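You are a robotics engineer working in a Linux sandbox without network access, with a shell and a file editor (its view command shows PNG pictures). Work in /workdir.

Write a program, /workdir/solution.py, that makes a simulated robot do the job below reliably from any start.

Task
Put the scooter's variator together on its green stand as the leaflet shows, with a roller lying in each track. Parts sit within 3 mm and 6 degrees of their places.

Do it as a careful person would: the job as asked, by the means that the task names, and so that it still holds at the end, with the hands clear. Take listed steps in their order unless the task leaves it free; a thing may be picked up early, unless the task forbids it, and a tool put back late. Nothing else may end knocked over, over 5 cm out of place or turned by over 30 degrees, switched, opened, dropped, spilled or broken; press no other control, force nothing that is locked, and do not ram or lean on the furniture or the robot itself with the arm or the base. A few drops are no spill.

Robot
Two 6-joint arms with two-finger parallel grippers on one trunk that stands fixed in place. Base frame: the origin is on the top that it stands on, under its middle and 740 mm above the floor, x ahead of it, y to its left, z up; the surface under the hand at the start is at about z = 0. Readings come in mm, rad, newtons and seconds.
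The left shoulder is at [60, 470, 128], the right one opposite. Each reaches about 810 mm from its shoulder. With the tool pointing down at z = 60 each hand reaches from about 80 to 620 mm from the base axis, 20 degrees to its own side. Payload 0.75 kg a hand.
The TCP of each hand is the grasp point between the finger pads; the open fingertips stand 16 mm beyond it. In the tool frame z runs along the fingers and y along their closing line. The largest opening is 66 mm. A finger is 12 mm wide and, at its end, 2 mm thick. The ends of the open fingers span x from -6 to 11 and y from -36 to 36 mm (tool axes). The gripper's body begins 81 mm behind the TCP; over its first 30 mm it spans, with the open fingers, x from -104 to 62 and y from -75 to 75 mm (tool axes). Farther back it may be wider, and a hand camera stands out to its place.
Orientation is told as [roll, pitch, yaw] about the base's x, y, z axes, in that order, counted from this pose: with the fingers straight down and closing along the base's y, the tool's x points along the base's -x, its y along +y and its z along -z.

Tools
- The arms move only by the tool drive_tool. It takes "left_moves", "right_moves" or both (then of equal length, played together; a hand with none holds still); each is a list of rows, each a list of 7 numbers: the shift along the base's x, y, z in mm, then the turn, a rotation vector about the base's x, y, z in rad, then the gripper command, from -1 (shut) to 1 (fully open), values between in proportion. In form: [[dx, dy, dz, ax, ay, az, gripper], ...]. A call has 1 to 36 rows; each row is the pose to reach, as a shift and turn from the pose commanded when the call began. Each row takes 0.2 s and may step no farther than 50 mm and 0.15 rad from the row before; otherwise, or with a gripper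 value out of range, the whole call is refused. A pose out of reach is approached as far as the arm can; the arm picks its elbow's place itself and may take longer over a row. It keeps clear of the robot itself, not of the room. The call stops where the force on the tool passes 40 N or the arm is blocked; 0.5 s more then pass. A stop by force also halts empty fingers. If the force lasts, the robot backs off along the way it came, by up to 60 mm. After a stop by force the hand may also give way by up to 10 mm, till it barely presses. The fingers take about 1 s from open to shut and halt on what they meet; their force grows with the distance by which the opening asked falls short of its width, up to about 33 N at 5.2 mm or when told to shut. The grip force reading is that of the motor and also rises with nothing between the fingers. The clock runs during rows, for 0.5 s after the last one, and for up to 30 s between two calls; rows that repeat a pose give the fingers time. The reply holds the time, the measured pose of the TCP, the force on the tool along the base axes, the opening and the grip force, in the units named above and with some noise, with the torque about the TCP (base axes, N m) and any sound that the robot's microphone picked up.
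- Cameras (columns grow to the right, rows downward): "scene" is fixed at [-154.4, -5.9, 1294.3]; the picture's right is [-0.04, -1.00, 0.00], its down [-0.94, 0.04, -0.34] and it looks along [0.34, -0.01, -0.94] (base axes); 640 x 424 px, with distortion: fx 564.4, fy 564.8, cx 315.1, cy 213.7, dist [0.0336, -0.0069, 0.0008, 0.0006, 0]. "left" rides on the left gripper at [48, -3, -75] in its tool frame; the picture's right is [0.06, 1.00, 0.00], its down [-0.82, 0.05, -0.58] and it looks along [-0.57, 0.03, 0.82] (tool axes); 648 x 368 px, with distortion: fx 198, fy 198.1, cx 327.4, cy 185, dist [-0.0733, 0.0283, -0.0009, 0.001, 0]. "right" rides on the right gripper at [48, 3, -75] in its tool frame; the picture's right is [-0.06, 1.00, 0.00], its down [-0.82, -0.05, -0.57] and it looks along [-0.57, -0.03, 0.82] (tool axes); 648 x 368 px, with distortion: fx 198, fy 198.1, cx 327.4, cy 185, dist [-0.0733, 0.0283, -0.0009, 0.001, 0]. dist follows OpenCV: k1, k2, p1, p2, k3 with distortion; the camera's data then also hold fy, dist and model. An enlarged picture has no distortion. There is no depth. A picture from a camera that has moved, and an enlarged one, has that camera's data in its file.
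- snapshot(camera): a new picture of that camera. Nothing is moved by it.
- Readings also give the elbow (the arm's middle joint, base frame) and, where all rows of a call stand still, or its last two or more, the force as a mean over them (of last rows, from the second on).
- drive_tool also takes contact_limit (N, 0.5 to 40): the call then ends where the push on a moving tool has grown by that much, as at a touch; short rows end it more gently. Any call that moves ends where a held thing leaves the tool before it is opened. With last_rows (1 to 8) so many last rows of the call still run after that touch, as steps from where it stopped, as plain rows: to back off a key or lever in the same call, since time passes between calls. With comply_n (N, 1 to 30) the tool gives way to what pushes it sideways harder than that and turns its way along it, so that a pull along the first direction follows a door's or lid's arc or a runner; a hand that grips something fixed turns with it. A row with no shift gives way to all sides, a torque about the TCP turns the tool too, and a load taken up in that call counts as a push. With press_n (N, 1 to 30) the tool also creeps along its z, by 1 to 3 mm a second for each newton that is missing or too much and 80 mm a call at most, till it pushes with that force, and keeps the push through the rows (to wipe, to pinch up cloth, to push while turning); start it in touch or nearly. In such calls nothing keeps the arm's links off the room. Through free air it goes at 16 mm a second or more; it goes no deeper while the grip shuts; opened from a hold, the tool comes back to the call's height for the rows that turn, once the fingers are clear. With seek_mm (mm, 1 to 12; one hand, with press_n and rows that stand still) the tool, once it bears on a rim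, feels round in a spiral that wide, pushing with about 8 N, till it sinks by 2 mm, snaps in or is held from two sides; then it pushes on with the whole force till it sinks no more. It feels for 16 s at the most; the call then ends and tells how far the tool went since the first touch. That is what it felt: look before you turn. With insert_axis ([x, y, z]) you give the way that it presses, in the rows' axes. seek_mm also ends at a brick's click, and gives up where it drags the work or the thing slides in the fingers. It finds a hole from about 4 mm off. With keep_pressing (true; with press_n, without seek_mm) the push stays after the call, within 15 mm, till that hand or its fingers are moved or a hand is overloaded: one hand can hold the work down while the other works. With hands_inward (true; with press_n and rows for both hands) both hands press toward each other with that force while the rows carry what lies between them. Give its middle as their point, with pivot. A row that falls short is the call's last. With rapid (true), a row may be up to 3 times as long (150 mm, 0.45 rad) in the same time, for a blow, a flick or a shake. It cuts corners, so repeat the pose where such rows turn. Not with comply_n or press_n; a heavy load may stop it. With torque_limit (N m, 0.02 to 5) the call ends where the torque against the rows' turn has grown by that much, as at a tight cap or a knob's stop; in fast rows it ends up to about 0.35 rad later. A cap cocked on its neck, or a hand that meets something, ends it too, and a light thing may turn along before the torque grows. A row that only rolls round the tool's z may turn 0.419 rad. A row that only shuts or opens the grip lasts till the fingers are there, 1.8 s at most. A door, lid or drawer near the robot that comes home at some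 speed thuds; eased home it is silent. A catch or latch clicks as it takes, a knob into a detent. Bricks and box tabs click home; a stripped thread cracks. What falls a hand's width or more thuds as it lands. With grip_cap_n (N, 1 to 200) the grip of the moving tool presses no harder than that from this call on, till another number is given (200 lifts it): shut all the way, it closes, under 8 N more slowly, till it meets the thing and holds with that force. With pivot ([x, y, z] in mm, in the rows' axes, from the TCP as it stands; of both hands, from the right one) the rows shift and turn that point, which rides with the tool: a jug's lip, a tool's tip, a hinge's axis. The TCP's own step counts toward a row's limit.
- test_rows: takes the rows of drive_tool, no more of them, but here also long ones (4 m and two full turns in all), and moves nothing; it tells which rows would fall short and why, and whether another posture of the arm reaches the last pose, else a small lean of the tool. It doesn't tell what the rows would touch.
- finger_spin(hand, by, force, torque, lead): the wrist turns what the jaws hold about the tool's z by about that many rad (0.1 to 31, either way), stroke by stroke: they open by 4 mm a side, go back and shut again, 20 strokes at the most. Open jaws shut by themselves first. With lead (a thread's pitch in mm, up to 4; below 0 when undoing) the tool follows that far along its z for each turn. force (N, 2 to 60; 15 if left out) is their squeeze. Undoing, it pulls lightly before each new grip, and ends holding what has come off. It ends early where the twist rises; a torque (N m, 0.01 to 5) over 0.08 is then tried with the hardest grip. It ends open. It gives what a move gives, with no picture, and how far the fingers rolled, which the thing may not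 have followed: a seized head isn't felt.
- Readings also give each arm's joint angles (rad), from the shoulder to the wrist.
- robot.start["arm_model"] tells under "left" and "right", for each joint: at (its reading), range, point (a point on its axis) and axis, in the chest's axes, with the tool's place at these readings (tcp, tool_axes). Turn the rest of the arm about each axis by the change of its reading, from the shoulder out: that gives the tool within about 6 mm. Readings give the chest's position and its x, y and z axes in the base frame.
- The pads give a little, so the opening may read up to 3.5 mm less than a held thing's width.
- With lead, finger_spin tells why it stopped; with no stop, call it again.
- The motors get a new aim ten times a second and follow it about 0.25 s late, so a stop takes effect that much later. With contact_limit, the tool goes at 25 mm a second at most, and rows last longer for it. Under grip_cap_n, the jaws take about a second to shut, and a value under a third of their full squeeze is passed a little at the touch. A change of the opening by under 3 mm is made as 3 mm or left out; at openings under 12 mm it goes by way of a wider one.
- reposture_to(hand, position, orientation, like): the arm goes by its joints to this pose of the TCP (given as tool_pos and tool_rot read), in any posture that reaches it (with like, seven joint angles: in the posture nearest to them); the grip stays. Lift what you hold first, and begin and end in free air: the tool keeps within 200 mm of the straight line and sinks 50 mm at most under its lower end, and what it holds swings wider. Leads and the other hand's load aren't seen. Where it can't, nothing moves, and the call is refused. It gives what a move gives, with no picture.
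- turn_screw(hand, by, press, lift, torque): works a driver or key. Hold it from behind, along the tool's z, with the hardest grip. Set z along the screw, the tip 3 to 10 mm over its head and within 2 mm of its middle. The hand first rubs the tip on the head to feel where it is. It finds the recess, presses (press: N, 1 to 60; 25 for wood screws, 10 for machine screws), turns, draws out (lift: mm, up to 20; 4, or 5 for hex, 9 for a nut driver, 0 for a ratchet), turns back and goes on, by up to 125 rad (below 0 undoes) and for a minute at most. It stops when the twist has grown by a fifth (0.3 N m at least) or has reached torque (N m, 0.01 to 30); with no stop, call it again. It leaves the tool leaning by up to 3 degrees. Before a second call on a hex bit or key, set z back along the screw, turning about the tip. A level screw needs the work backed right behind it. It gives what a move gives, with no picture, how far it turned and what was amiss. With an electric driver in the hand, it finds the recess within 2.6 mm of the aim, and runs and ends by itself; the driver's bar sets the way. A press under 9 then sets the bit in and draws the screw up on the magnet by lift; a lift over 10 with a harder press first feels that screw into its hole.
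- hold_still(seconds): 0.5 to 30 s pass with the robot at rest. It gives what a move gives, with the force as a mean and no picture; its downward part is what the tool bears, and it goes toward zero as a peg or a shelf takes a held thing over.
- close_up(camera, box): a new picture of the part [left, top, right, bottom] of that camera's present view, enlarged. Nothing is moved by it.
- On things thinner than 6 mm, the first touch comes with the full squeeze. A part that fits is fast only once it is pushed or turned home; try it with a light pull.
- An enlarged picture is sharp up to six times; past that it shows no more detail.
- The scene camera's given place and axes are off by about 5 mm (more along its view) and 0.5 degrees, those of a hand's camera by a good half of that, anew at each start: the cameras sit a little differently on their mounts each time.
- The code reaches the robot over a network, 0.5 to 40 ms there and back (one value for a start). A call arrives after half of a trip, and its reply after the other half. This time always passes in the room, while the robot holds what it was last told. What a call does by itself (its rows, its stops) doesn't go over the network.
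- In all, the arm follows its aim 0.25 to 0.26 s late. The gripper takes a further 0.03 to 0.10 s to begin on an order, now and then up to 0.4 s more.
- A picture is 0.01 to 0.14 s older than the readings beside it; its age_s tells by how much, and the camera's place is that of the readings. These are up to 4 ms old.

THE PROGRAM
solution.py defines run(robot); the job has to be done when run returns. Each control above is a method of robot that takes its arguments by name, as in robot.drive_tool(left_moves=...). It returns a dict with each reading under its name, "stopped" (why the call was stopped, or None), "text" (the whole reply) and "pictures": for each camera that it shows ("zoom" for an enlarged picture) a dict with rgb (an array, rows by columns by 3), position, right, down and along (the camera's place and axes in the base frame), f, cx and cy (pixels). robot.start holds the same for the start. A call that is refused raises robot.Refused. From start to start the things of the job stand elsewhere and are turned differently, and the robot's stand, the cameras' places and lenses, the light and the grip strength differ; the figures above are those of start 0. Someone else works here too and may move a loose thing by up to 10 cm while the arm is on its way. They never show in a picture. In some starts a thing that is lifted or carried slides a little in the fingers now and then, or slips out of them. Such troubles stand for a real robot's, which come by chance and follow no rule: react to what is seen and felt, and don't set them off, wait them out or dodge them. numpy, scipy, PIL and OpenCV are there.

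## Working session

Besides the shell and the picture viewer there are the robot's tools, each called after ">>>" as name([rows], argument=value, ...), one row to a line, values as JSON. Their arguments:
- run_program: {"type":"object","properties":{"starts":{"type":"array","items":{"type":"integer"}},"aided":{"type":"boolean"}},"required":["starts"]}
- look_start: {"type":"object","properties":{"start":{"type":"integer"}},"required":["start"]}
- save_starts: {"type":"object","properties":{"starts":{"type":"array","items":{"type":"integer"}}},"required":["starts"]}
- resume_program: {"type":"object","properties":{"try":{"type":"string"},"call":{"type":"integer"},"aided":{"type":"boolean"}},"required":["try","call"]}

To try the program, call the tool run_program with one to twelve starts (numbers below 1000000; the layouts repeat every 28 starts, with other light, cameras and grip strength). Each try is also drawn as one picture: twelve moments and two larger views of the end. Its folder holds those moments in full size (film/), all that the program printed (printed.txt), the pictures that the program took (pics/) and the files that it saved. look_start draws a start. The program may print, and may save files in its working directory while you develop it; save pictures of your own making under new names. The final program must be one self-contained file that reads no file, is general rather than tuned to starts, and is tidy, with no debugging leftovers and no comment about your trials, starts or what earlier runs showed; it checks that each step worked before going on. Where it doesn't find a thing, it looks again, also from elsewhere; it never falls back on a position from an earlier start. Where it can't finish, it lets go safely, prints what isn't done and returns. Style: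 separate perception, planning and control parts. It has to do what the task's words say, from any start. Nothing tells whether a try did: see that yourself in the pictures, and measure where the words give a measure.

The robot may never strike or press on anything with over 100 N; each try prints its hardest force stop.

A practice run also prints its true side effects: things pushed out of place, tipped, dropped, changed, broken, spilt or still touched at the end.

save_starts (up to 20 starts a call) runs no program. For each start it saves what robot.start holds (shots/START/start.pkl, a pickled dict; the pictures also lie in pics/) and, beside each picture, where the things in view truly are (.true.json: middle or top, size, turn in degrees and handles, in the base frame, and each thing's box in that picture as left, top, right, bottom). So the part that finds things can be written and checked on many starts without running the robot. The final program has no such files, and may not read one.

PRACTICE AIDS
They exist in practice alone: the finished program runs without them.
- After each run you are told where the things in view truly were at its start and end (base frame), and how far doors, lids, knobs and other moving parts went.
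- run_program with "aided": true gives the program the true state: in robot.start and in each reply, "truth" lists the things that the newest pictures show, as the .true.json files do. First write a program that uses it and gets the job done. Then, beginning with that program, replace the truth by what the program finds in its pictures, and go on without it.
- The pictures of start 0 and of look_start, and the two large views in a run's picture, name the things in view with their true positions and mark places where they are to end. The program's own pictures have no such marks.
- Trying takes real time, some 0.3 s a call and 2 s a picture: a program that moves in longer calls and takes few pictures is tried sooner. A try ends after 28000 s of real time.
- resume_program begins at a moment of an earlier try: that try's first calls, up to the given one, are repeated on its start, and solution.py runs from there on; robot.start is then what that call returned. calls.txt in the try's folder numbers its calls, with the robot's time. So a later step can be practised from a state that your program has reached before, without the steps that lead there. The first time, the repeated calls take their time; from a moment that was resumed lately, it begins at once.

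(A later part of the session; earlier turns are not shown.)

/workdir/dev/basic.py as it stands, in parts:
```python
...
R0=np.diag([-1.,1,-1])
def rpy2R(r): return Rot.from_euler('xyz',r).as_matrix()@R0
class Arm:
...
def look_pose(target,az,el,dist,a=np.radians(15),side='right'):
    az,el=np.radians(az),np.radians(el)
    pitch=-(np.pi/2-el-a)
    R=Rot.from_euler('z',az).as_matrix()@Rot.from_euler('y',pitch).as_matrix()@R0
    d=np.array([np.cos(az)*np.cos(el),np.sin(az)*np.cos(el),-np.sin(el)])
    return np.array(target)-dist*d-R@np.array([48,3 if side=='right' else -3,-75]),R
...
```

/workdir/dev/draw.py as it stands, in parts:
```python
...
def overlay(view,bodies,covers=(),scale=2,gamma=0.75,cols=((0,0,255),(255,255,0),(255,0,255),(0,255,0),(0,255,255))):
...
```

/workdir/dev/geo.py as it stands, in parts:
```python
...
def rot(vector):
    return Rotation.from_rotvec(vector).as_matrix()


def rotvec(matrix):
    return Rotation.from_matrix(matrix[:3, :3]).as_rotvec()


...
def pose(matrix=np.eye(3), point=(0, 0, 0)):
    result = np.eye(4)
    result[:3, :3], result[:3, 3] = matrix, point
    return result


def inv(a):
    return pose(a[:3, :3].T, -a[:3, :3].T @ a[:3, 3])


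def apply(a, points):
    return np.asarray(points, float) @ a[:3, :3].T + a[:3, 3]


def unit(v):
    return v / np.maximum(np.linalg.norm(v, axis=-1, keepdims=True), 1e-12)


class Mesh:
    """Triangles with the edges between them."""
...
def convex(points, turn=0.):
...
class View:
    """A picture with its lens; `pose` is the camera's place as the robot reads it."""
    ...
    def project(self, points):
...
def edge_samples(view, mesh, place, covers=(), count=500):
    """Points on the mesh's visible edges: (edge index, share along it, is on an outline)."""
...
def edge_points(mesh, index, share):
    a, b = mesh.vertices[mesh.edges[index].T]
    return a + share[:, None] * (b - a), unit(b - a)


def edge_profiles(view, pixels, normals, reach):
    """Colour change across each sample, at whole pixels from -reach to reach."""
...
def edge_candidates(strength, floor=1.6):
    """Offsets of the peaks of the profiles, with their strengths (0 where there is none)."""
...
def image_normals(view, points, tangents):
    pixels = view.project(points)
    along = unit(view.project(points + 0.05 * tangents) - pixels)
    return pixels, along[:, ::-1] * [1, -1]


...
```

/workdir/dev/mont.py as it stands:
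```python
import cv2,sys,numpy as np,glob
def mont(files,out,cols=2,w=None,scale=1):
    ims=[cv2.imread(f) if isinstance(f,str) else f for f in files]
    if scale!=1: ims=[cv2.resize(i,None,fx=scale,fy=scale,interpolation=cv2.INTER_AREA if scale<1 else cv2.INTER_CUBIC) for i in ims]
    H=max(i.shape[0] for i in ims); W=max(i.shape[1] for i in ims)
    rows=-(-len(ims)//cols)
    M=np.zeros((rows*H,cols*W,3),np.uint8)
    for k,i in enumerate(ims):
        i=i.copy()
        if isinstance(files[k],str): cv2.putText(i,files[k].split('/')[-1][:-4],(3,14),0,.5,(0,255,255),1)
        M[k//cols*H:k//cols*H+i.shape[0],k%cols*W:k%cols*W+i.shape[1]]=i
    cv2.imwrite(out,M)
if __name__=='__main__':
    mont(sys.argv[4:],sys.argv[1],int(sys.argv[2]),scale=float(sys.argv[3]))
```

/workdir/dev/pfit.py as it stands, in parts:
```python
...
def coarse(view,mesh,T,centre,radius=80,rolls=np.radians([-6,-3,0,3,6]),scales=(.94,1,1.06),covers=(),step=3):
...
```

View /tmp/a.png

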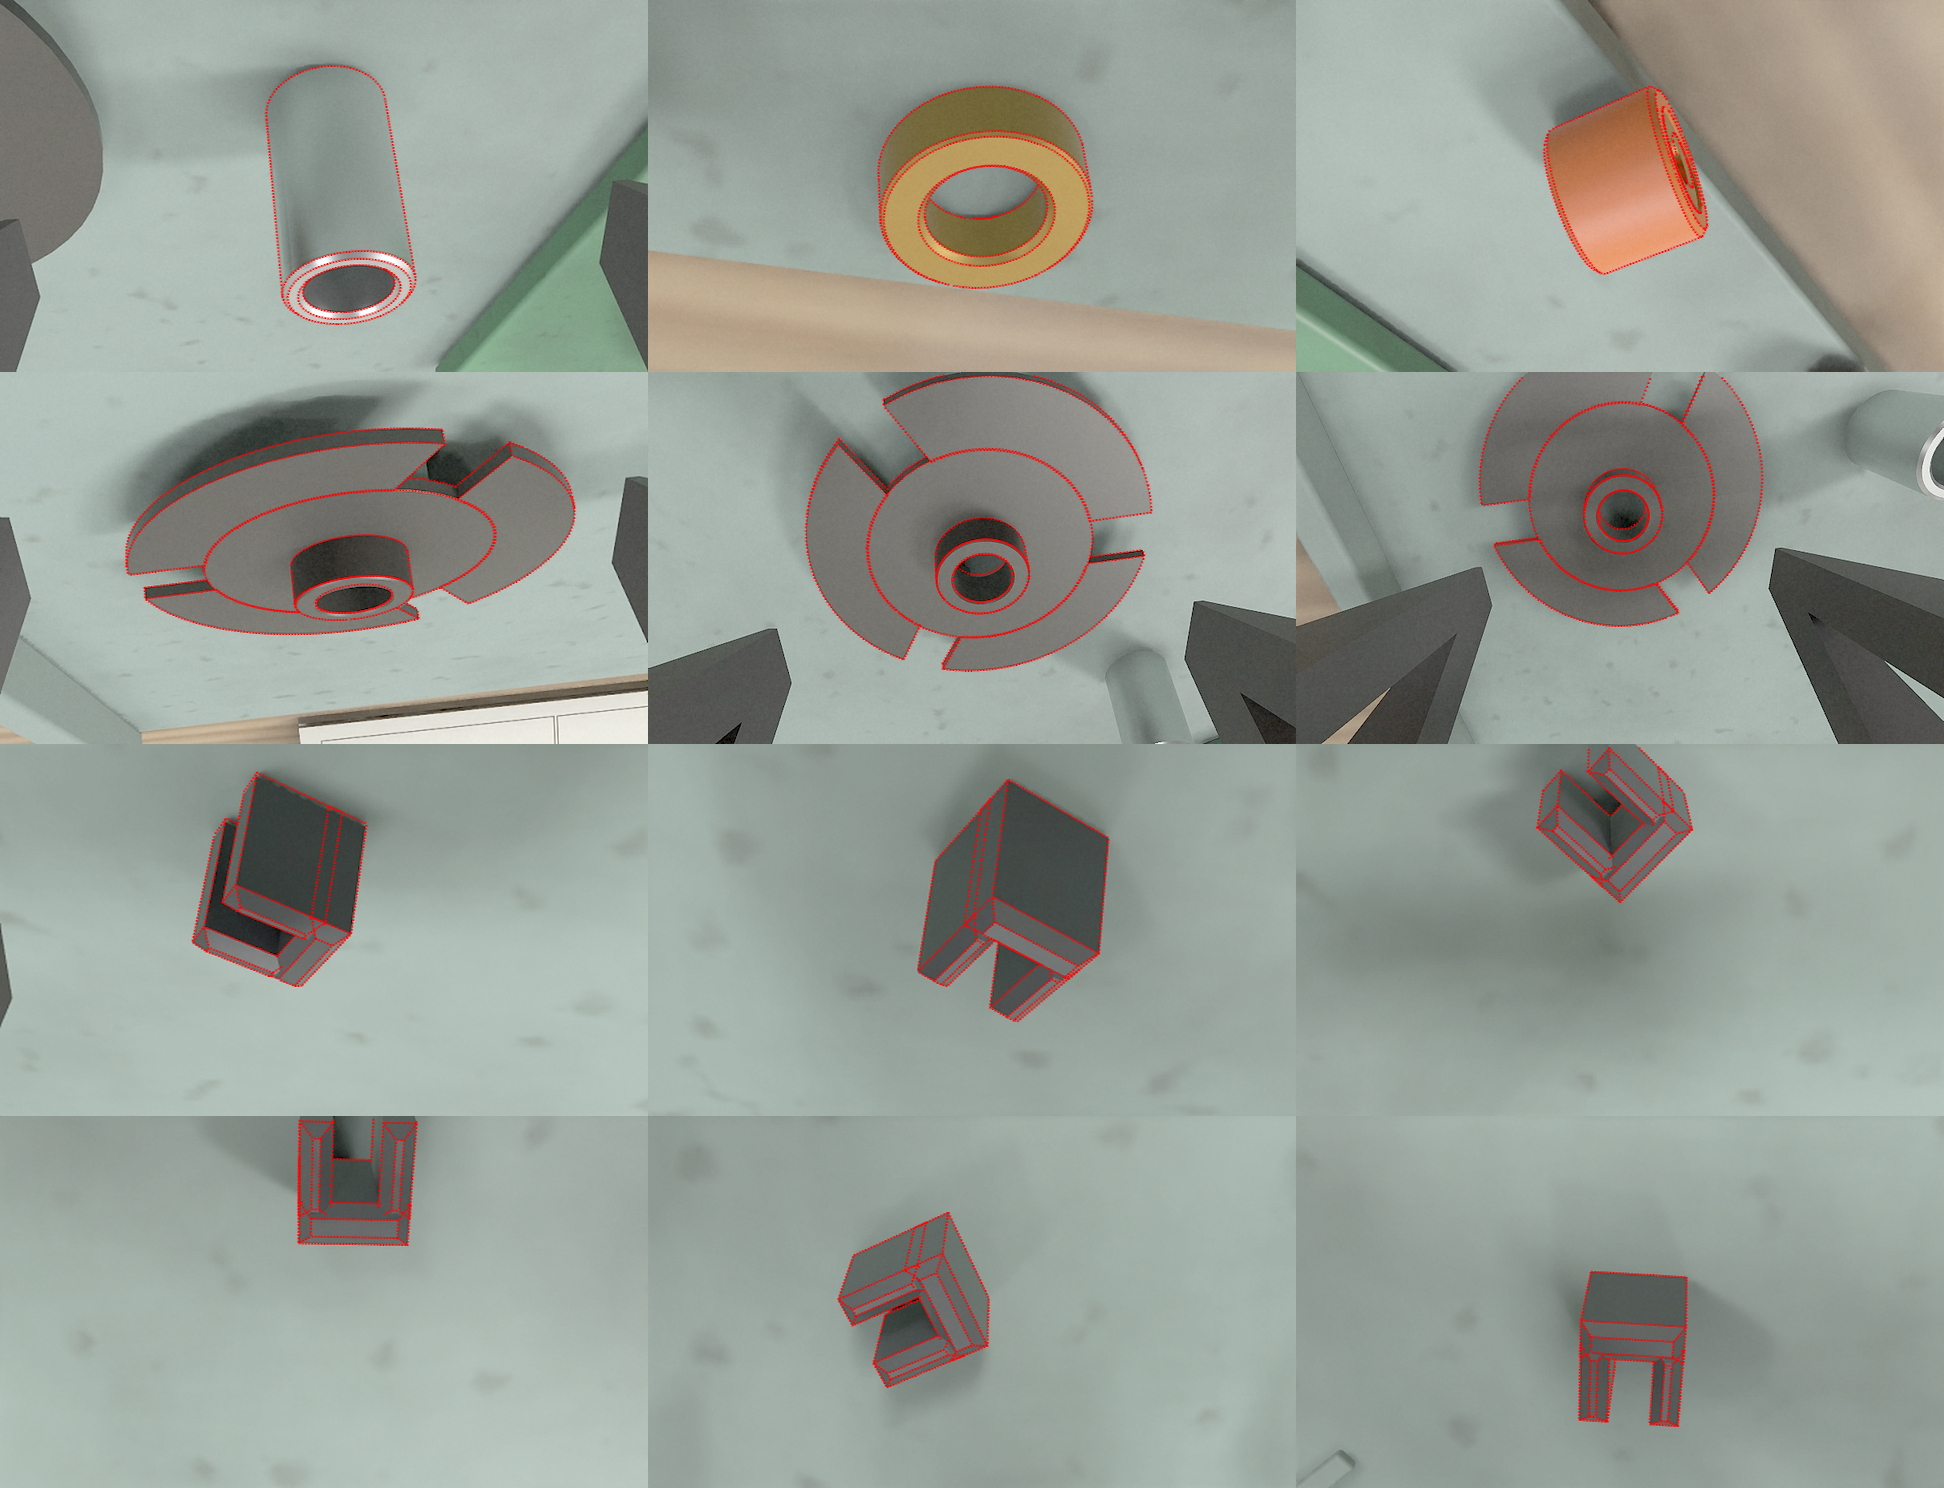

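```bash
cd /workdir
cat > solution.py <<'E'
import sys,os,time; sys.path.insert(0,'/workdir/dev')
from basic import *
def run(robot):
    L=Arm(robot,'left'); R=Arm(robot,'right')
    log=[]
    R.go([300,-100,200],R0,hold=2)
    t=np.array([300,-100,225.])
    p,Rm=look_pose(t,-90,3,230,np.radians(35),'left')
    L.go([300,200,280],Rm); L.go(p,Rm,hold=2)
    for yaw,g in ((0,1),(np.pi/2,1),(np.pi/2,-1),(-np.pi/2,-.5),(np.pi/4,1)):
        R.go(R.p,rpy2R([0,0,yaw]),g,hold=6)
        s=robot.snapshot(camera='left'); pic=s['pictures']['left']
        u,v=project(pic,t)[0]; h=48
        z=robot.close_up(camera='left',box=[int(u-h*648/368),int(v-h),int(u+h*648/368),int(v+h)])
        log.append((R.r,s,z))
    L.go([300,300,280],R0)
    R.go([300,-100,200],R0)
    own=[]
    for g in (1,0,-.5,-1):
        for a in (R,L):
            a.go(a.p,a.R,g,hold=6)
            own.append((a.side,a.r,robot.snapshot(camera=a.side),robot.close_up(camera=a.side,box=[227,110,427,224])))
    dyn=[]
    def go(p,tag,**k):
        r=R.go(p,R0,**k); dyn.append((tag,R.p.copy(),R.R.copy(),r))
    R.g=1
    go([325,-80,180],'a'); go([325,-80,130],'a')
    for i in range(3): R.r=robot.hold_still(seconds=1.); dyn.append(('hold',R.p.copy(),R.R.copy(),R.r))
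    for ax in (2,0,1):
        for s,n in ((1,12),(-1,20),(1,8)):
            for i in range(n):
                p=R.p.copy(); p[ax]+=s*(1.5 if ax==2 else 1); go(p,'xyz'[ax])
    pickle.dump((log,own,dyn),open('log.pkl','wb'))
E
```

```text
(no output)
```

>>> run_program(starts=[0])

```text
start 0: the program ran to its end; ended at 145 s after 169 calls; force stops 0; side effects: none; picture: runs/006_start0/film.png
truly, at the start (base frame, mm): pulley boss middle [300.0, -215.0, 28.0], turned -115.0 degrees; roller weight middle [125.0, -47.0, 9.0], turned -105.0 degrees; roller weight middle [213.0, -59.0, 18.0], turned 28.0 degrees; roller weight middle [228.0, 179.0, 18.0], turned -172.0 degrees; roller weight middle [268.0, 127.0, 18.0], turned 58.0 degrees; roller weight middle [210.0, -126.0, 18.0], turned 79.0 degrees; roller weight middle [331.0, 175.0, 18.0], turned -84.0 degrees; slide piece middle [363.0, 54.0, 17.0], turned -132.0 degrees; slide piece middle [498.0, 144.0, 8.0], turned 158.0 degrees; slide piece middle [460.0, 137.0, 17.0], turned -14.0 degrees; ramp plate middle [310.0, -295.0, 23.0], turned -90.0 degrees; thrust collar middle [453.0, -13.0, 13.0], turned -127.0 degrees; variator pulley middle [325.0, -80.0, 47.0], turned -90.0 degrees; variator job board middle [340.0, -80.0, 15.0], turned -90.0 degrees; leaflet middle [619.0, -114.0, 133.0], turned -92.0 degrees
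truly, at the end (base frame, mm): pulley boss middle [300.0, -215.0, 28.0], turned -115.0 degrees; roller weight middle [125.0, -47.0, 9.0], turned -105.0 degrees; roller weight middle [213.0, -59.0, 18.0], turned 28.0 degrees; roller weight middle [228.0, 179.0, 18.0], turned -172.0 degrees; roller weight middle [268.0, 127.0, 18.0], turned 58.0 degrees; roller weight middle [210.0, -126.0, 18.0], turned 79.0 degrees; roller weight middle [331.0, 175.0, 18.0], turned -84.0 degrees; slide piece middle [363.0, 54.0, 17.0], turned -132.0 degrees; slide piece middle [498.0, 144.0, 8.0], turned 158.0 degrees; slide piece middle [460.0, 137.0, 17.0], turned -14.0 degrees; ramp plate middle [310.0, -295.0, 23.0], turned -90.0 degrees; thrust collar middle [453.0, -13.0, 13.0], turned -127.0 degrees; variator pulley middle [325.0, -80.0, 47.0], turned -90.0 degrees; variator job board middle [340.0, -80.0, 15.0], turned -90.0 degrees; leaflet middle [619.0, -114.0, 133.0], turned -92.0 degrees
```

```bash
cd /workdir; d=$(ls -d runs/* | tail -1); f=$(ls $d/pics/*zoom.png); python3 dev/mont.py /tmp/a.png 3 1 $f
cat > dev/kin.py <<'E'
from geo import *
JOINTS=[0,1,3,4,5,6]
class Chain:
    def __init__(s,model,start):
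        s.at=np.array(model['at'])[JOINTS]; s.points=np.array(model['point'])[JOINTS]+[0,0,128]; s.axes=unit(np.array(model['axis'])[JOINTS])
        u,_,vt=np.linalg.svd(np.array(model['tool_axes']).T)
        s.tool=pose(u@vt,np.array(model['tcp'])+[0,0,128])
    def frames(s,q):
        T=np.eye(4); P=[];A=[]
        for p,a,d in zip(s.points,s.axes,q-s.at):
            P.append(apply(T,p)); A.append(T[:3,:3]@a)
            R=rot(a*d); T=T@pose(R,p-R@p)
        return T@s.tool,np.array(P),np.array(A)
    def fk(s,q): return s.frames(q)[0]
    def ik(s,T,q):
        q=np.array(q,float)
        for _ in range(20):
            F,P,A=s.frames(q); J=np.r_[np.cross(A,F[:3,3]-P).T,A.T]
            d=np.linalg.solve(J,np.r_[T[:3,3]-F[:3,3],rotvec(T@inv(F))]); q+=d*min(1,.5/abs(d).max()) if abs(d).max()>0 else 0
            if abs(d).max()<1e-7: break
        return q
E
cat > /tmp/a.py <<'E'
import sys; sys.path.insert(0,'dev')
import pickle,glob
from kin import *; from basic import rpy2R
np.set_printoptions(precision=1,suppress=True,linewidth=200)
log,own,dyn=pickle.load(open(sorted(glob.glob('runs/*'))[-1]+'/log.pkl','rb'))
st=pickle.load(open('shots/0/start.pkl','rb')); C=Chain(st['arm_model']['right'],st)
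for k,(tag,p,R,r) in enumerate(dyn):
    q=np.array(r['right_joint angles'])[JOINTS]; T=pose(rpy2R(r['right_tool_rot']),r['right_tool_pos'])
    qr=C.ik(T,q); qc=C.ik(pose(R,p),q)
    if k<25 or k%2: print(tag,p,T[:3,3],(q-qr)*1e3,(qc-qr)*1e3,r['right_force'])
E
python3 /tmp/a.py
```

```text
a [325. -80. 180.] [320.4 -82.9 178.4] [-1.4  0.1  0.2  1.1 -0.2  0.4] [ -4.6  15.4 -29.5  -0.2   9.1  -2.5] [-6.1, -8.7, -3.4]
a [325. -80. 130.] [322.9 -79.9 136.2] [-0.5  1.5 -1.4  1.   0.9  0.5] [-3.6 16.7 -5.7 -0.4  2.  -0.5] [-0.3, 1.0, 2.8]
hold [325. -80. 130.] [322.6 -80.1 135.1] [-0.1  1.3 -1.8 -0.7  1.3  0.2] [-3.2 16.5 -9.  -2.1  4.4  1.1] [-0.7, 1.7, 3.1]
hold [325. -80. 130.] [322.7 -80.3 134.8] [-0.2  0.4  0.7  0.4  0.1 -0.1] [-3.3 15.6 -8.5 -0.9  3.2  0.9] [0.4, 1.4, 2.6]
hold [325. -80. 130.] [322.8 -80.7 134.5] [ 0.5  1.2 -1.6  0.4  1.6  0.6] [ -2.6  16.4 -10.8  -1.    4.7   1.5] [-1.4, 1.2, 3.0]
z [325.  -80.  131.5] [322.7 -80.9 134.4] [ 0.4  0.3 -0.5  0.7 -0.8 -0.6] [ -2.7  14.7 -13.5  -0.6   6.9   0.4] [-1.3, -1.6, 1.0]
z [325. -80. 133.] [322.2 -81.9 134.3] [-0.8  1.5 -1.1  1.9 -0.6  0. ] [ -2.9  14.  -17.8   0.5   6.6   1. ] [-5.1, -4.8, -1.2]
z [325.  -80.  134.5] [322.1 -82.1 134.3] [ 0.   1.5 -1.1  0.2  0.2  1.1] [ -2.1  13.1 -21.5  -1.1  10.    2.1] [-2.5, -3.0, 0.0]
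z [325. -80. 136.] [321.9 -82.2 134.2] [ 0.   0.1  0.7 -0.3  0.   0.1] [ -2.1  11.  -23.5  -1.7  11.4   1.1] [-3.2, -2.6, -0.7]
z [325.  -80.  137.5] [321.5 -82.7 134.2] [-0.4 -0.7  2.1  0.3 -0.9 -0.3] [ -2.5   9.3 -25.9  -1.1  11.    0.7] [-4.6, -4.3, -2.4]
z [325. -80. 139.] [321.3 -83.4 135.2] [-0.2  0.1  1.1  1.2  0.2 -0.3] [ -2.4   9.4 -27.8  -0.2   9.7   0.7] [-4.2, -4.5, -2.6]
z [325.  -80.  140.5] [321.6 -83.2 137.1] [ 0.  -0.   0.7  1.2 -1.3 -0. ] [ -2.1   8.5 -25.   -0.2   7.8   1. ] [-4.4, -5.2, -2.4]
z [325. -80. 142.] [321.3 -83.7 137.3] [ 0.3  0.2  1.1  0.6 -0.6  1.3] [ -1.8   8.  -28.6  -0.7   9.1   2.3] [-1.7, -2.1, -3.0]
z [325.  -80.  143.5] [321.1 -83.7 138.1] [-0.3  0.4 -0.6  1.2  1.   0.7] [ -2.4   7.6 -30.2  -0.1  10.4   1.7] [-2.6, -3.6, -3.7]
z [325. -80. 145.] [321.3 -83.7 139.7] [ 0.1  0.8 -0.9  1.2  0.8  1. ] [ -2.    7.3 -29.5  -0.1   9.9   2. ] [-2.7, -4.5, -3.7]
z [325.  -80.  146.5] [321.2 -83.6 140.3] [-0.2  1.  -1.2  1.2  0.9  0.7] [ -2.3   6.9 -31.8  -0.1  12.7   1.7] [-3.2, -3.8, -3.6]
z [325. -80. 148.] [321.2 -83.6 141.6] [ 0.5  0.8  0.5 -0.5  0.3  1.6] [ -1.6   6.1 -31.2  -1.8  11.8   2.6] [-2.3, -0.2, -2.1]
z [325.  -80.  146.5] [321.4 -83.5 141.8] [ 0.   0.  -1.2  1.2  0.9  0.9] [ -2.1   6.9 -26.8  -0.1   7.6   2. ] [-0.9, -1.1, -2.6]
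z [325. -80. 145.] [321.9 -82.7 141.7] [ 0.5  0.4 -2.   0.   1.7  0.5] [ -1.7   7.9 -23.6  -1.3   8.7   1.5] [-0.2, 0.7, -0.7]
z [325.  -80.  143.5] [322.6 -81.9 141.8] [ 0.4 -0.4 -0.5  0.8  0.1  0.3] [ -1.7   7.8 -18.1  -0.5   7.5   1.3] [2.6, 3.8, 1.1]
z [325. -80. 142.] [323.  -81.3 141.1] [ 0.6 -0.1  0.8  0.2  1.   0.7] [ -1.5   8.8 -16.9  -1.1   9.8   1.7] [3.4, 5.3, 2.8]
z [325.  -80.  140.5] [323.2 -81.1 140.9] [ 0.1 -0.4  0.5  1.9 -0.4 -0.1] [ -2.1   9.2 -13.2   0.5   6.8   0.9] [2.2, 3.9, 2.7]
z [325. -80. 139.] [323.1 -81.7 138.6] [ 0.6  0.4 -0.5  1.9  0.8  0.4] [ -1.5  10.7 -18.3   0.5  10.4   1.4] [2.1, 3.8, 2.4]
z [325.  -80.  137.5] [323.3 -81.3 138.1] [ 1.  -0.2  0.9  0.7 -0.2  0.9] [ -1.2  10.8 -15.1  -0.6   8.7   1.9] [2.4, 3.7, 2.6]
z [325. -80. 136.] [323.1 -81.2 137.3] [ 0.4  0.4 -0.9  1.  -0.7  1.3] [ -1.8  12.3 -15.1  -0.3   8.6   2.3] [2.5, 4.2, 2.7]
z [325.  -80.  134.5] [323.2 -80.9 136.3] [ 0.2 -1.2  1.3  1.  -1.3 -0.9] [ -2.   11.5 -12.1  -0.3   6.5   0.1] [1.3, 3.1, 2.8]
z [325.  -80.  131.5] [323.3 -81.  134.5] [ 0.3 -0.1 -1.5  1.5  1.2 -0.9] [ -1.9  14.2 -12.5   0.2   6.8   0.1] [0.8, 2.6, 2.9]
z [325.  -80.  128.5] [322.7 -81.9 131.1] [ 0.5  0.8  0.2  1.  -1.2 -0.5] [ -1.6  15.9 -16.4  -0.3   6.4   0.4] [0.9, 1.5, 2.3]
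z [325.  -80.  125.5] [322.8 -82.  127.9] [ 0.9  0.5 -0.1  0.7  1.7 -0. ] [ -1.2  17.4 -19.6  -0.6  10.2   0.9] [2.3, 3.1, 2.2]
z [325.  -80.  122.5] [322.8 -82.1 125.9] [ 0.7 -0.1 -0.9  1.5 -0.3 -0.4] [ -1.4  18.8 -18.3   0.2   8.2   0.5] [1.7, 2.5, 2.9]
z [325.  -80.  119.5] [322.8 -82.4 124. ] [ 1.5  0.6 -1.6  0.4  1.2  0.7] [ -0.6  21.5 -19.1  -1.    7.8   1.6] [0.8, 1.5, 2.5]
z [325.  -80.  119.5] [323.1 -82.1 122.6] [-0.3  0.2 -0.5  0.4 -0.4  0.8] [ -0.4  19.1 -20.   -1.   11.1   1.8] [1.4, 2.3, 2.7]
z [325.  -80.  122.5] [322.1 -83.3 122.6] [-1.3  0.4 -0.8  1.9  1.2 -1.4] [ -1.4  17.3 -27.2   0.5  12.7  -0.5] [-2.6, -4.6, 0.1]
z [325.  -80.  125.5] [321.4 -84.4 122.8] [-0.5 -0.7 -0.4  0.3 -0.5  0.6] [ -0.6  14.2 -31.8  -1.1  12.    1.6] [-5.5, -6.7, -2.5]
z [325.  -80.  128.5] [321.6 -84.3 125.5] [-0.9  0.2 -0.7  1.7  1.7 -0. ] [ -1.   13.3 -31.4   0.3  12.2   1. ] [-5.0, -5.7, -2.1]
x [326. -80. 130.] [321.8 -83.6 126.6] [-1.3 -1.5  1.7  1.7 -0.1 -2.5] [ -3.2  12.7 -31.8   0.3  13.2  -1.3] [-4.5, -6.2, -2.1]
x [328. -80. 130.] [322.2 -83.5 128.4] [-0.3 -0.3 -1.1  0.6  0.2  0.8] [ -5.7  18.  -34.1  -0.8  11.9  -1.5] [-6.2, -7.0, -3.5]
x [330. -80. 130.] [324.3 -83.3 129.9] [-0.9 -1.1  1.5  0.8 -2.2  1.1] [ -5.8  19.3 -31.   -0.5   9.   -1.7] [-6.5, -8.0, -1.6]
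x [332. -80. 130.] [326.7 -83.3 129.2] [ 0.3  0.6 -1.5  0.8  1.1 -0.7] [ -5.   18.1 -31.7  -0.5  10.7  -2.9] [-6.2, -8.1, -1.3]
x [334. -80. 130.] [328.7 -82.6 129.8] [-1.3 -0.1 -0.5  1.4  0.6 -1.4] [ -6.   18.5 -30.3  -0.   11.8  -4. ] [-7.1, -8.4, -1.7]
x [336. -80. 130.] [330.7 -82.6 129.5] [ 1.2  1.6 -1.7  1.4  1.1  0.1] [ -6.   18.4 -31.3  -0.   12.8  -4. ] [-6.1, -8.2, -1.3]
x [336. -80. 130.] [332.  -82.7 129.7] [-0.4  0.3 -0.4  1.4  1.1 -0.5] [ -3.6  16.2 -27.   -0.   10.8  -1.6] [-4.8, -6.4, -1.5]
x [334. -80. 130.] [332.1 -82.6 129.7] [-0.4 -0.2  0.4  1.4  0.8 -0.5] [ -0.1  11.5 -19.4   0.    7.9   1.9] [1.1, 1.1, 1.4]
x [332. -80. 130.] [332.1 -82.5 129.6] [-0.5 -0.5  0.6  1.4 -1.1 -0.6] [  3.2   7.  -12.5   0.    5.5   5.2] [2.8, 2.0, 1.2]
x [330. -80. 130.] [331.7 -83.1 128.2] [-0.3 -0.8  1.3  0.9 -1.3 -0.3] [  6.9   2.6 -10.2  -0.5   4.8   9. ] [5.1, 5.7, 1.7]
x [328. -80. 130.] [329.2 -83.9 125.1] [ 0.2 -0.4 -0.5  1.3 -0.8 -0.9] [  6.8  -0.1 -16.4  -0.1   7.9   8.9] [7.0, 7.7, 1.9]
x [326. -80. 130.] [326.9 -83.7 123.8] [-1.3 -0.3  1.9  1.9 -0.7 -1.5] [  5.8  -4.1 -14.6   0.5   5.6   7.8] [7.6, 8.8, 0.5]
x [324. -80. 130.] [324.6 -84.1 122.2] [-0.5  0.  -0.4  1.  -0.3 -1.5] [  6.1  -3.8 -20.5  -0.3  10.6   8.2] [7.3, 9.4, 0.3]
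x [322. -80. 130.] [323.1 -83.6 122.6] [-0.7 -0.2  0.1  1.  -0.5  1.3] [  6.4  -6.  -15.6  -0.4   8.   10.5] [7.1, 9.4, 0.2]
x [320. -80. 130.] [321.3 -83.8 122.8] [-0.  -0.5  0.3  1.8  1.1 -1.2] [  6.7  -5.2 -16.1   0.4   8.3  10.6] [7.6, 8.2, -0.7]
x [318. -80. 130.] [320.2 -83.9 123.4] [-0.9  0.4 -0.2  1.7  0.8  1. ] [  8.4  -6.3 -12.4   0.4   5.7  12.4] [7.9, 8.4, -0.1]
x [318. -80. 130.] [318.9 -82.6 123.4] [-0.2  0.3 -0.   0.6  0.4  0.8] [  5.   -6.4 -12.3  -0.8   7.3   9.2] [6.0, 7.9, -0.7]
x [320. -80. 130.] [318.7 -82.7 123.6] [-0.9 -1.1  2.2  1.7 -0.2 -0.1] [  0.7  -2.8 -17.3   0.3   7.    4.7] [3.6, 5.3, -0.4]
x [322. -80. 130.] [318.7 -82.8 123.8] [-0.8 -0.6  2.2  1.7 -0.6  0. ] [ -2.7   1.6 -23.5   0.3   8.9   1.3] [0.4, 0.7, -3.1]
x [324. -80. 130.] [318.5 -83.5 124.1] [-0.2  1.  -0.4  1.4 -1.  -0.3] [ -5.6   7.2 -31.5   0.1   9.9  -1.6] [-4.2, -2.3, -3.7]
y [325. -79. 130.] [320.1 -82.8 126.1] [-0.1  1.3 -1.   1.1  0.1 -1.1] [ -4.   12.4 -33.   -0.2  12.   -1. ] [-4.6, -5.4, -2.3]
y [325. -77. 130.] [320.7 -82.2 127.7] [ 0.4  0.9 -1.   0.8 -1.3 -0.6] [ -1.2  18.  -36.5  -0.5  12.1   1.9] [-5.7, -7.0, -2.2]
y [325. -75. 130.] [322.3 -79.6 130. ] [ 0.3  0.6  0.2  0.5  0.6 -0.7] [  1.   18.7 -29.9  -0.8  10.6   4.2] [-5.6, -9.0, -2.0]
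y [325. -73. 130.] [323.  -78.8 129.9] [ 0.2  0.2 -1.7  1.3  0.5 -0.9] [  3.3  21.4 -34.5   0.   13.2   6.3] [-5.6, -9.5, -2.8]
y [325. -71. 130.] [324.4 -76.5 129.8] [-0.1 -0.5 -0.5  1.3  1.  -1.2] [  5.4  17.7 -29.2   0.   11.4   8.4] [-5.2, -8.9, -2.8]
y [325. -69. 130.] [324.9 -75.5 130.2] [-0.4  0.7 -0.1  1.3  0.4  0.5] [  7.4  20.1 -31.7   0.   11.6  10.4] [-5.6, -9.2, -2.3]
y [325. -69. 130.] [323.9 -74.3 129.9] [ 0.5  0.9 -0.3  1.3  0.4 -1.6] [  4.2  18.3 -29.9   0.   11.5   7.2] [-3.4, -4.5, 0.2]
y [325. -71. 130.] [324.1 -74.  129.9] [ 1.   0.8 -0.1  0.2 -0.1 -1. ] [  2.4  12.1 -19.8  -1.1   9.4   5.6] [2.6, 3.0, 0.7]
y [325. -73. 130.] [323.2 -74.8 127.2] [ 0.1  0.3  0.7  0.8 -0.7 -2. ] [ -0.8   5.4 -18.2  -0.6  10.    2.3] [3.7, 4.3, 0.8]
y [325. -75. 130.] [322.9 -75.7 125.9] [ 0.6 -1.8  1.4  0.8 -2.  -0.4] [ -2.6  -0.7 -12.7  -0.5   7.1   1.5] [3.4, 7.1, 0.3]
y [325. -77. 130.] [322.1 -77.1 123.9] [ 0.6 -0.5 -0.6  1.4  0.2 -0.5] [ -5.   -5.4 -12.1   0.    6.6  -1. ] [6.0, 9.5, 0.8]
y [325. -79. 130.] [321.4 -78.1 122.8] [ 0.4  0.6 -0.6  1.7 -1.  -0.7] [-7.5 -9.2 -9.6  0.3  5.8 -3.6] [5.5, 9.5, 0.0]
y [325. -81. 130.] [321.5 -80.6 123. ] [ 0.2  0.1 -0.4  0.1 -0.9  0.4] [ -6.1  -8.7 -10.   -1.3   4.5  -1.8] [6.3, 11.4, 0.5]
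y [325. -83. 130.] [321.4 -83.8 122.8] [ 0.2  1.3 -1.4  1.8  1.  -1. ] [ -5.6  -4.3 -17.6   0.4   8.9  -1.6] [6.5, 11.3, 0.6]
y [325. -85. 130.] [321.5 -85.2 123.5] [ 0.   0.7 -0.9  1.8  1.2 -0.1] [ -6.1  -5.8 -12.9   0.5   5.6  -2.2] [6.2, 9.5, 0.3]
y [325. -87. 130.] [321.4 -87.1 123.2] [ 0.1  0.1 -1.6  1.8 -0.6 -0. ] [ -6.5  -6.2 -13.4   0.5   6.5  -2.5] [6.2, 10.5, 0.7]
y [325. -87. 130.] [322.4 -88.8 123.6] [-0.5  1.5 -0.1  0.7 -0.8 -1.5] [ -2.1  -1.8 -18.9  -0.6   9.3   0. ] [3.9, 5.8, -2.4]
y [325. -85. 130.] [322.3 -89.2 123.7] [-0.7 -0.3 -0.2  1.9  0.4 -1.9] [  0.1   4.3 -28.1   0.5  10.9   2.1] [-0.9, -0.7, -2.7]
y [325. -83. 130.] [322.6 -88.4 125.6] [-0.7 -0.7  0.   0.7 -0.7 -1.6] [  2.6   9.6 -30.2  -0.6   9.2   4.7] [-2.9, -5.8, -2.3]
y [325. -81. 130.] [324.2 -86.5 129.1] [-0.2 -1.1  2.5  0.8 -1.2 -1.2] [  5.4  15.2 -27.1  -0.5   9.1   7.5] [-5.6, -7.7, -2.0]
```

View /tmp/a.png

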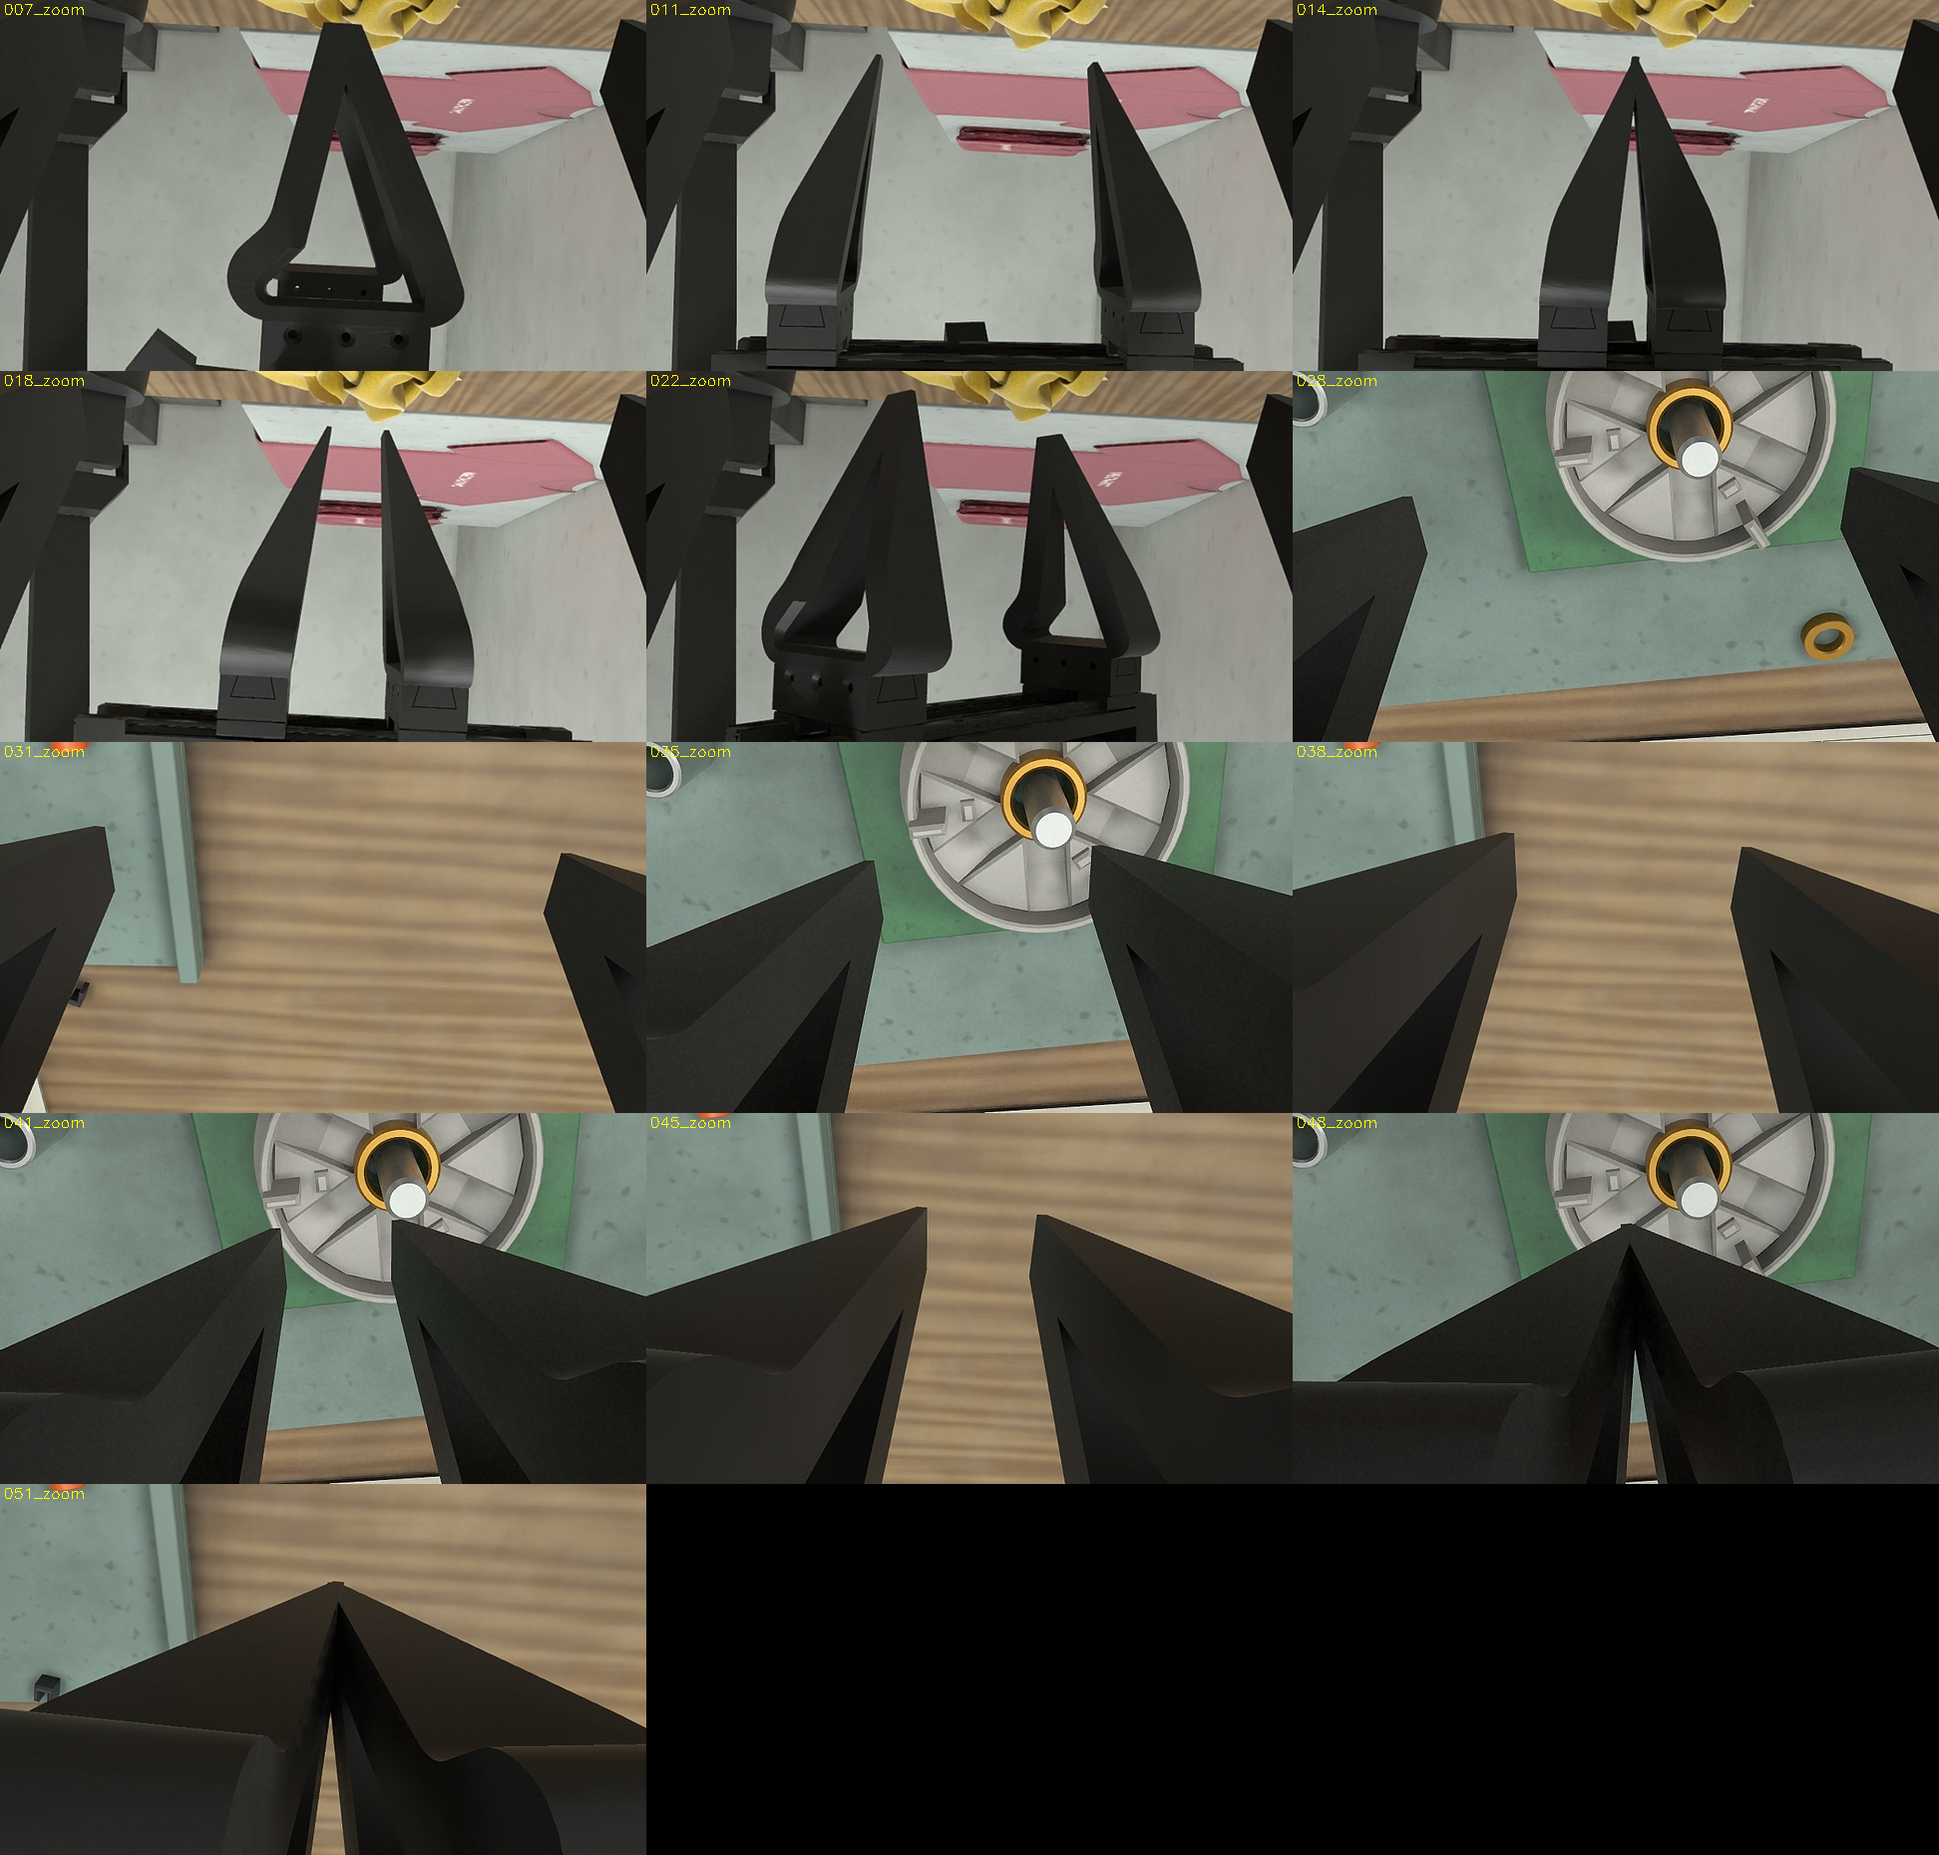

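```bash
cd /workdir; cat >> dev/pmodel.py <<'E'
def fingers(w,a0,b0,i0,o0,a1,b1,i1,o1,z1=-28):
    return Mesh([convex([[x,s*(w/2+y),16] for x in (a0,b0) for y in (i0,o0)]+[[x,s*(w/2+y),z1] for x in (a1,b1) for y in (i1,o1)]) for s in (-1,1)])
E
cat > /tmp/a.py <<'E'
import sys; sys.path.insert(0,'dev')
import pickle,json
from draw import *; from pmodel import *; from mont import mont; from pfit import *; from basic import rpy2R
from scipy.optimize import least_squares
np.set_printoptions(precision=3,suppress=True,linewidth=200)
log,own,dyn=pickle.load(open('runs/006_start0/log.pkl','rb'))
P=dict(a0=-5.5,b0=5.5,i0=0,o0=1.6,a1=-20,b1=20,i1=4,o1=20)
V=[];Ts=[];W=[];G=[]
for k,(r,s,z) in enumerate(log):
    v=View(z['pictures']['zoom']); V.append(v); W.append(r['right_width']); G.append(k)
    T=inv(v.pose)@pose(rpy2R(r['right_tool_rot']),r['right_tool_pos'])
    T,sc=coarse(v,fingers(W[-1],**P),T,[0,0,0],radius=100); Ts.append(T)
for side,r,s,z in own:
    v=View(z['pictures']['zoom']); V.append(v); W.append(r[side+'_width']); G.append(5+(side=='left'))
    T=inv(v.pose)@pose(rpy2R(r[side+'_tool_rot']),r[side+'_tool_pos']); print(side,W[-1],inv(T)[:3].ravel())
    if len(Ts)<7: Ts.append(T)
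T0=[t.copy() for t in Ts]
free=list(P)
for reach in [20]*5+[12]*5+[8]*5+[4]*6:
    nf=len(free); N=nf+42; H=np.eye(N)*1e-2; g=np.zeros(N); rs=[]
    for v,w,j in zip(V,W,G):
        T=Ts[j]; m=fingers(w,**P); dV=[(fingers(w,**{**P,n:P[n]+1e-3}).vertices-m.vertices)/1e-3 for n in free]
        i,s,o=edge_samples(v,m,T,(),600); X,t=edge_points(m,i,s); k=o&(X[:,2]>-22); i,s,X,t=i[k],s[k],X[k],t[k]
        Xc=apply(T,X); u0,n=image_normals(v,Xc,t@T[:3,:3].T)
        off,st=edge_candidates(edge_profiles(v,u0,n,reach+1)); sc=np.minimum(st,30)*np.exp(-.5*(off/(reach*.7))**2); k=sc.argmax(1); ar=np.arange(len(k)); r=off[ar,k]; wt=np.minimum(st[ar,k],20)/20
        Gd=np.stack([((v.project(Xc+1e-3*e)-u0)*n).sum(1)/1e-3 for e in np.eye(3)],1)@T[:3,:3]
        J=np.zeros((len(r),N))
        for k,d in enumerate(dV):
            a,b=d[m.edges[i].T]; J[:,k]=(Gd*(a+s[:,None]*(b-a))).sum(1)
        J[:,nf+6*j:nf+6*j+3]=np.cross(X,Gd); J[:,nf+6*j+3:nf+6*j+6]=Gd
        wt=wt/(1+(r/(reach*.3))**2); H+=J.T@(wt[:,None]*J); g+=J.T@(wt*r); rs.append(np.median(abs(r)))
    for j in (5,6):
        k=nf+6*j+np.arange(3); H[k,k]+=1e6; g[k]-=1e6*rotvec(inv(T0[j])@Ts[j])
    c=np.zeros(N); c[:2]=1; H+=1e4*np.outer(c,c); g-=1e4*c*(P['a0']+P['b0'])
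    x=np.linalg.solve(H,g)
    for k,n in enumerate(free): P[n]+=x[k]
    for j in range(7): d=x[nf+6*j:nf+6*j+6]; Ts[j]=Ts[j]@pose(rot(d[:3]),d[3:])
print({k:round(float(v),2) for k,v in P.items()},np.array(rs))
for j in (5,6): print(inv(Ts[j])[:3,3],np.degrees(rotvec(inv(T0[j])@Ts[j])))
mont([overlay(v,[(fingers(w,**P),Ts[j])],scale=1) for v,w,j in list(zip(V,W,G))[:9]],'/tmp/a.png',3)
E
time python3 /tmp/a.py
```

```text
right 65.7 [ -0.06   -0.817  -0.574  46.621   0.998  -0.048  -0.035   3.516   0.001  -0.575   0.818 -75.11 ]
left 65.9 [  0.061  -0.817  -0.573  47.036   0.998   0.05    0.034  -2.63    0.001  -0.574   0.819 -75.396]
right 32.8 [ -0.06   -0.817  -0.574  46.62    0.998  -0.048  -0.036   3.667   0.002  -0.575   0.818 -75.003]
left 33.0 [  0.06   -0.817  -0.573  47.289   0.998   0.05    0.034  -2.538   0.001  -0.574   0.819 -75.29 ]
right 16.8 [ -0.06   -0.816  -0.574  46.922   0.998  -0.048  -0.036   3.667   0.002  -0.575   0.818 -75.2  ]
left 16.0 [  0.061  -0.817  -0.574  47.439   0.998   0.05    0.034  -2.44    0.001  -0.575   0.818 -75.486]
right 0.0 [ -0.06   -0.817  -0.574  46.772   0.998  -0.048  -0.036   3.642   0.001  -0.575   0.818 -75.29 ]
left 0.0 [  0.059  -0.817  -0.574  47.493   0.998   0.048   0.034  -2.544   0.     -0.575   0.818 -75.39 ]
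{'a0': -5.2, 'b0': 5.2, 'i0': -0.11, 'o0': 0.08, 'a1': -20.96, 'b1': 14.73, 'i1': 4.28, 'o1': 17.91} [1.066 0.072 0.401 0.061 0.35  0.133 0.243 0.144 0.2   0.27  0.223 1.363 2.003]
[ 41.803   0.672 -71.834] [ 0.219 -0.194 -0.361]
[ 39.396  -3.756 -69.28 ] [ 0.152  0.225 -0.012]
real	0m2.664s
user	0m2.948s
sys	0m0.188s
```

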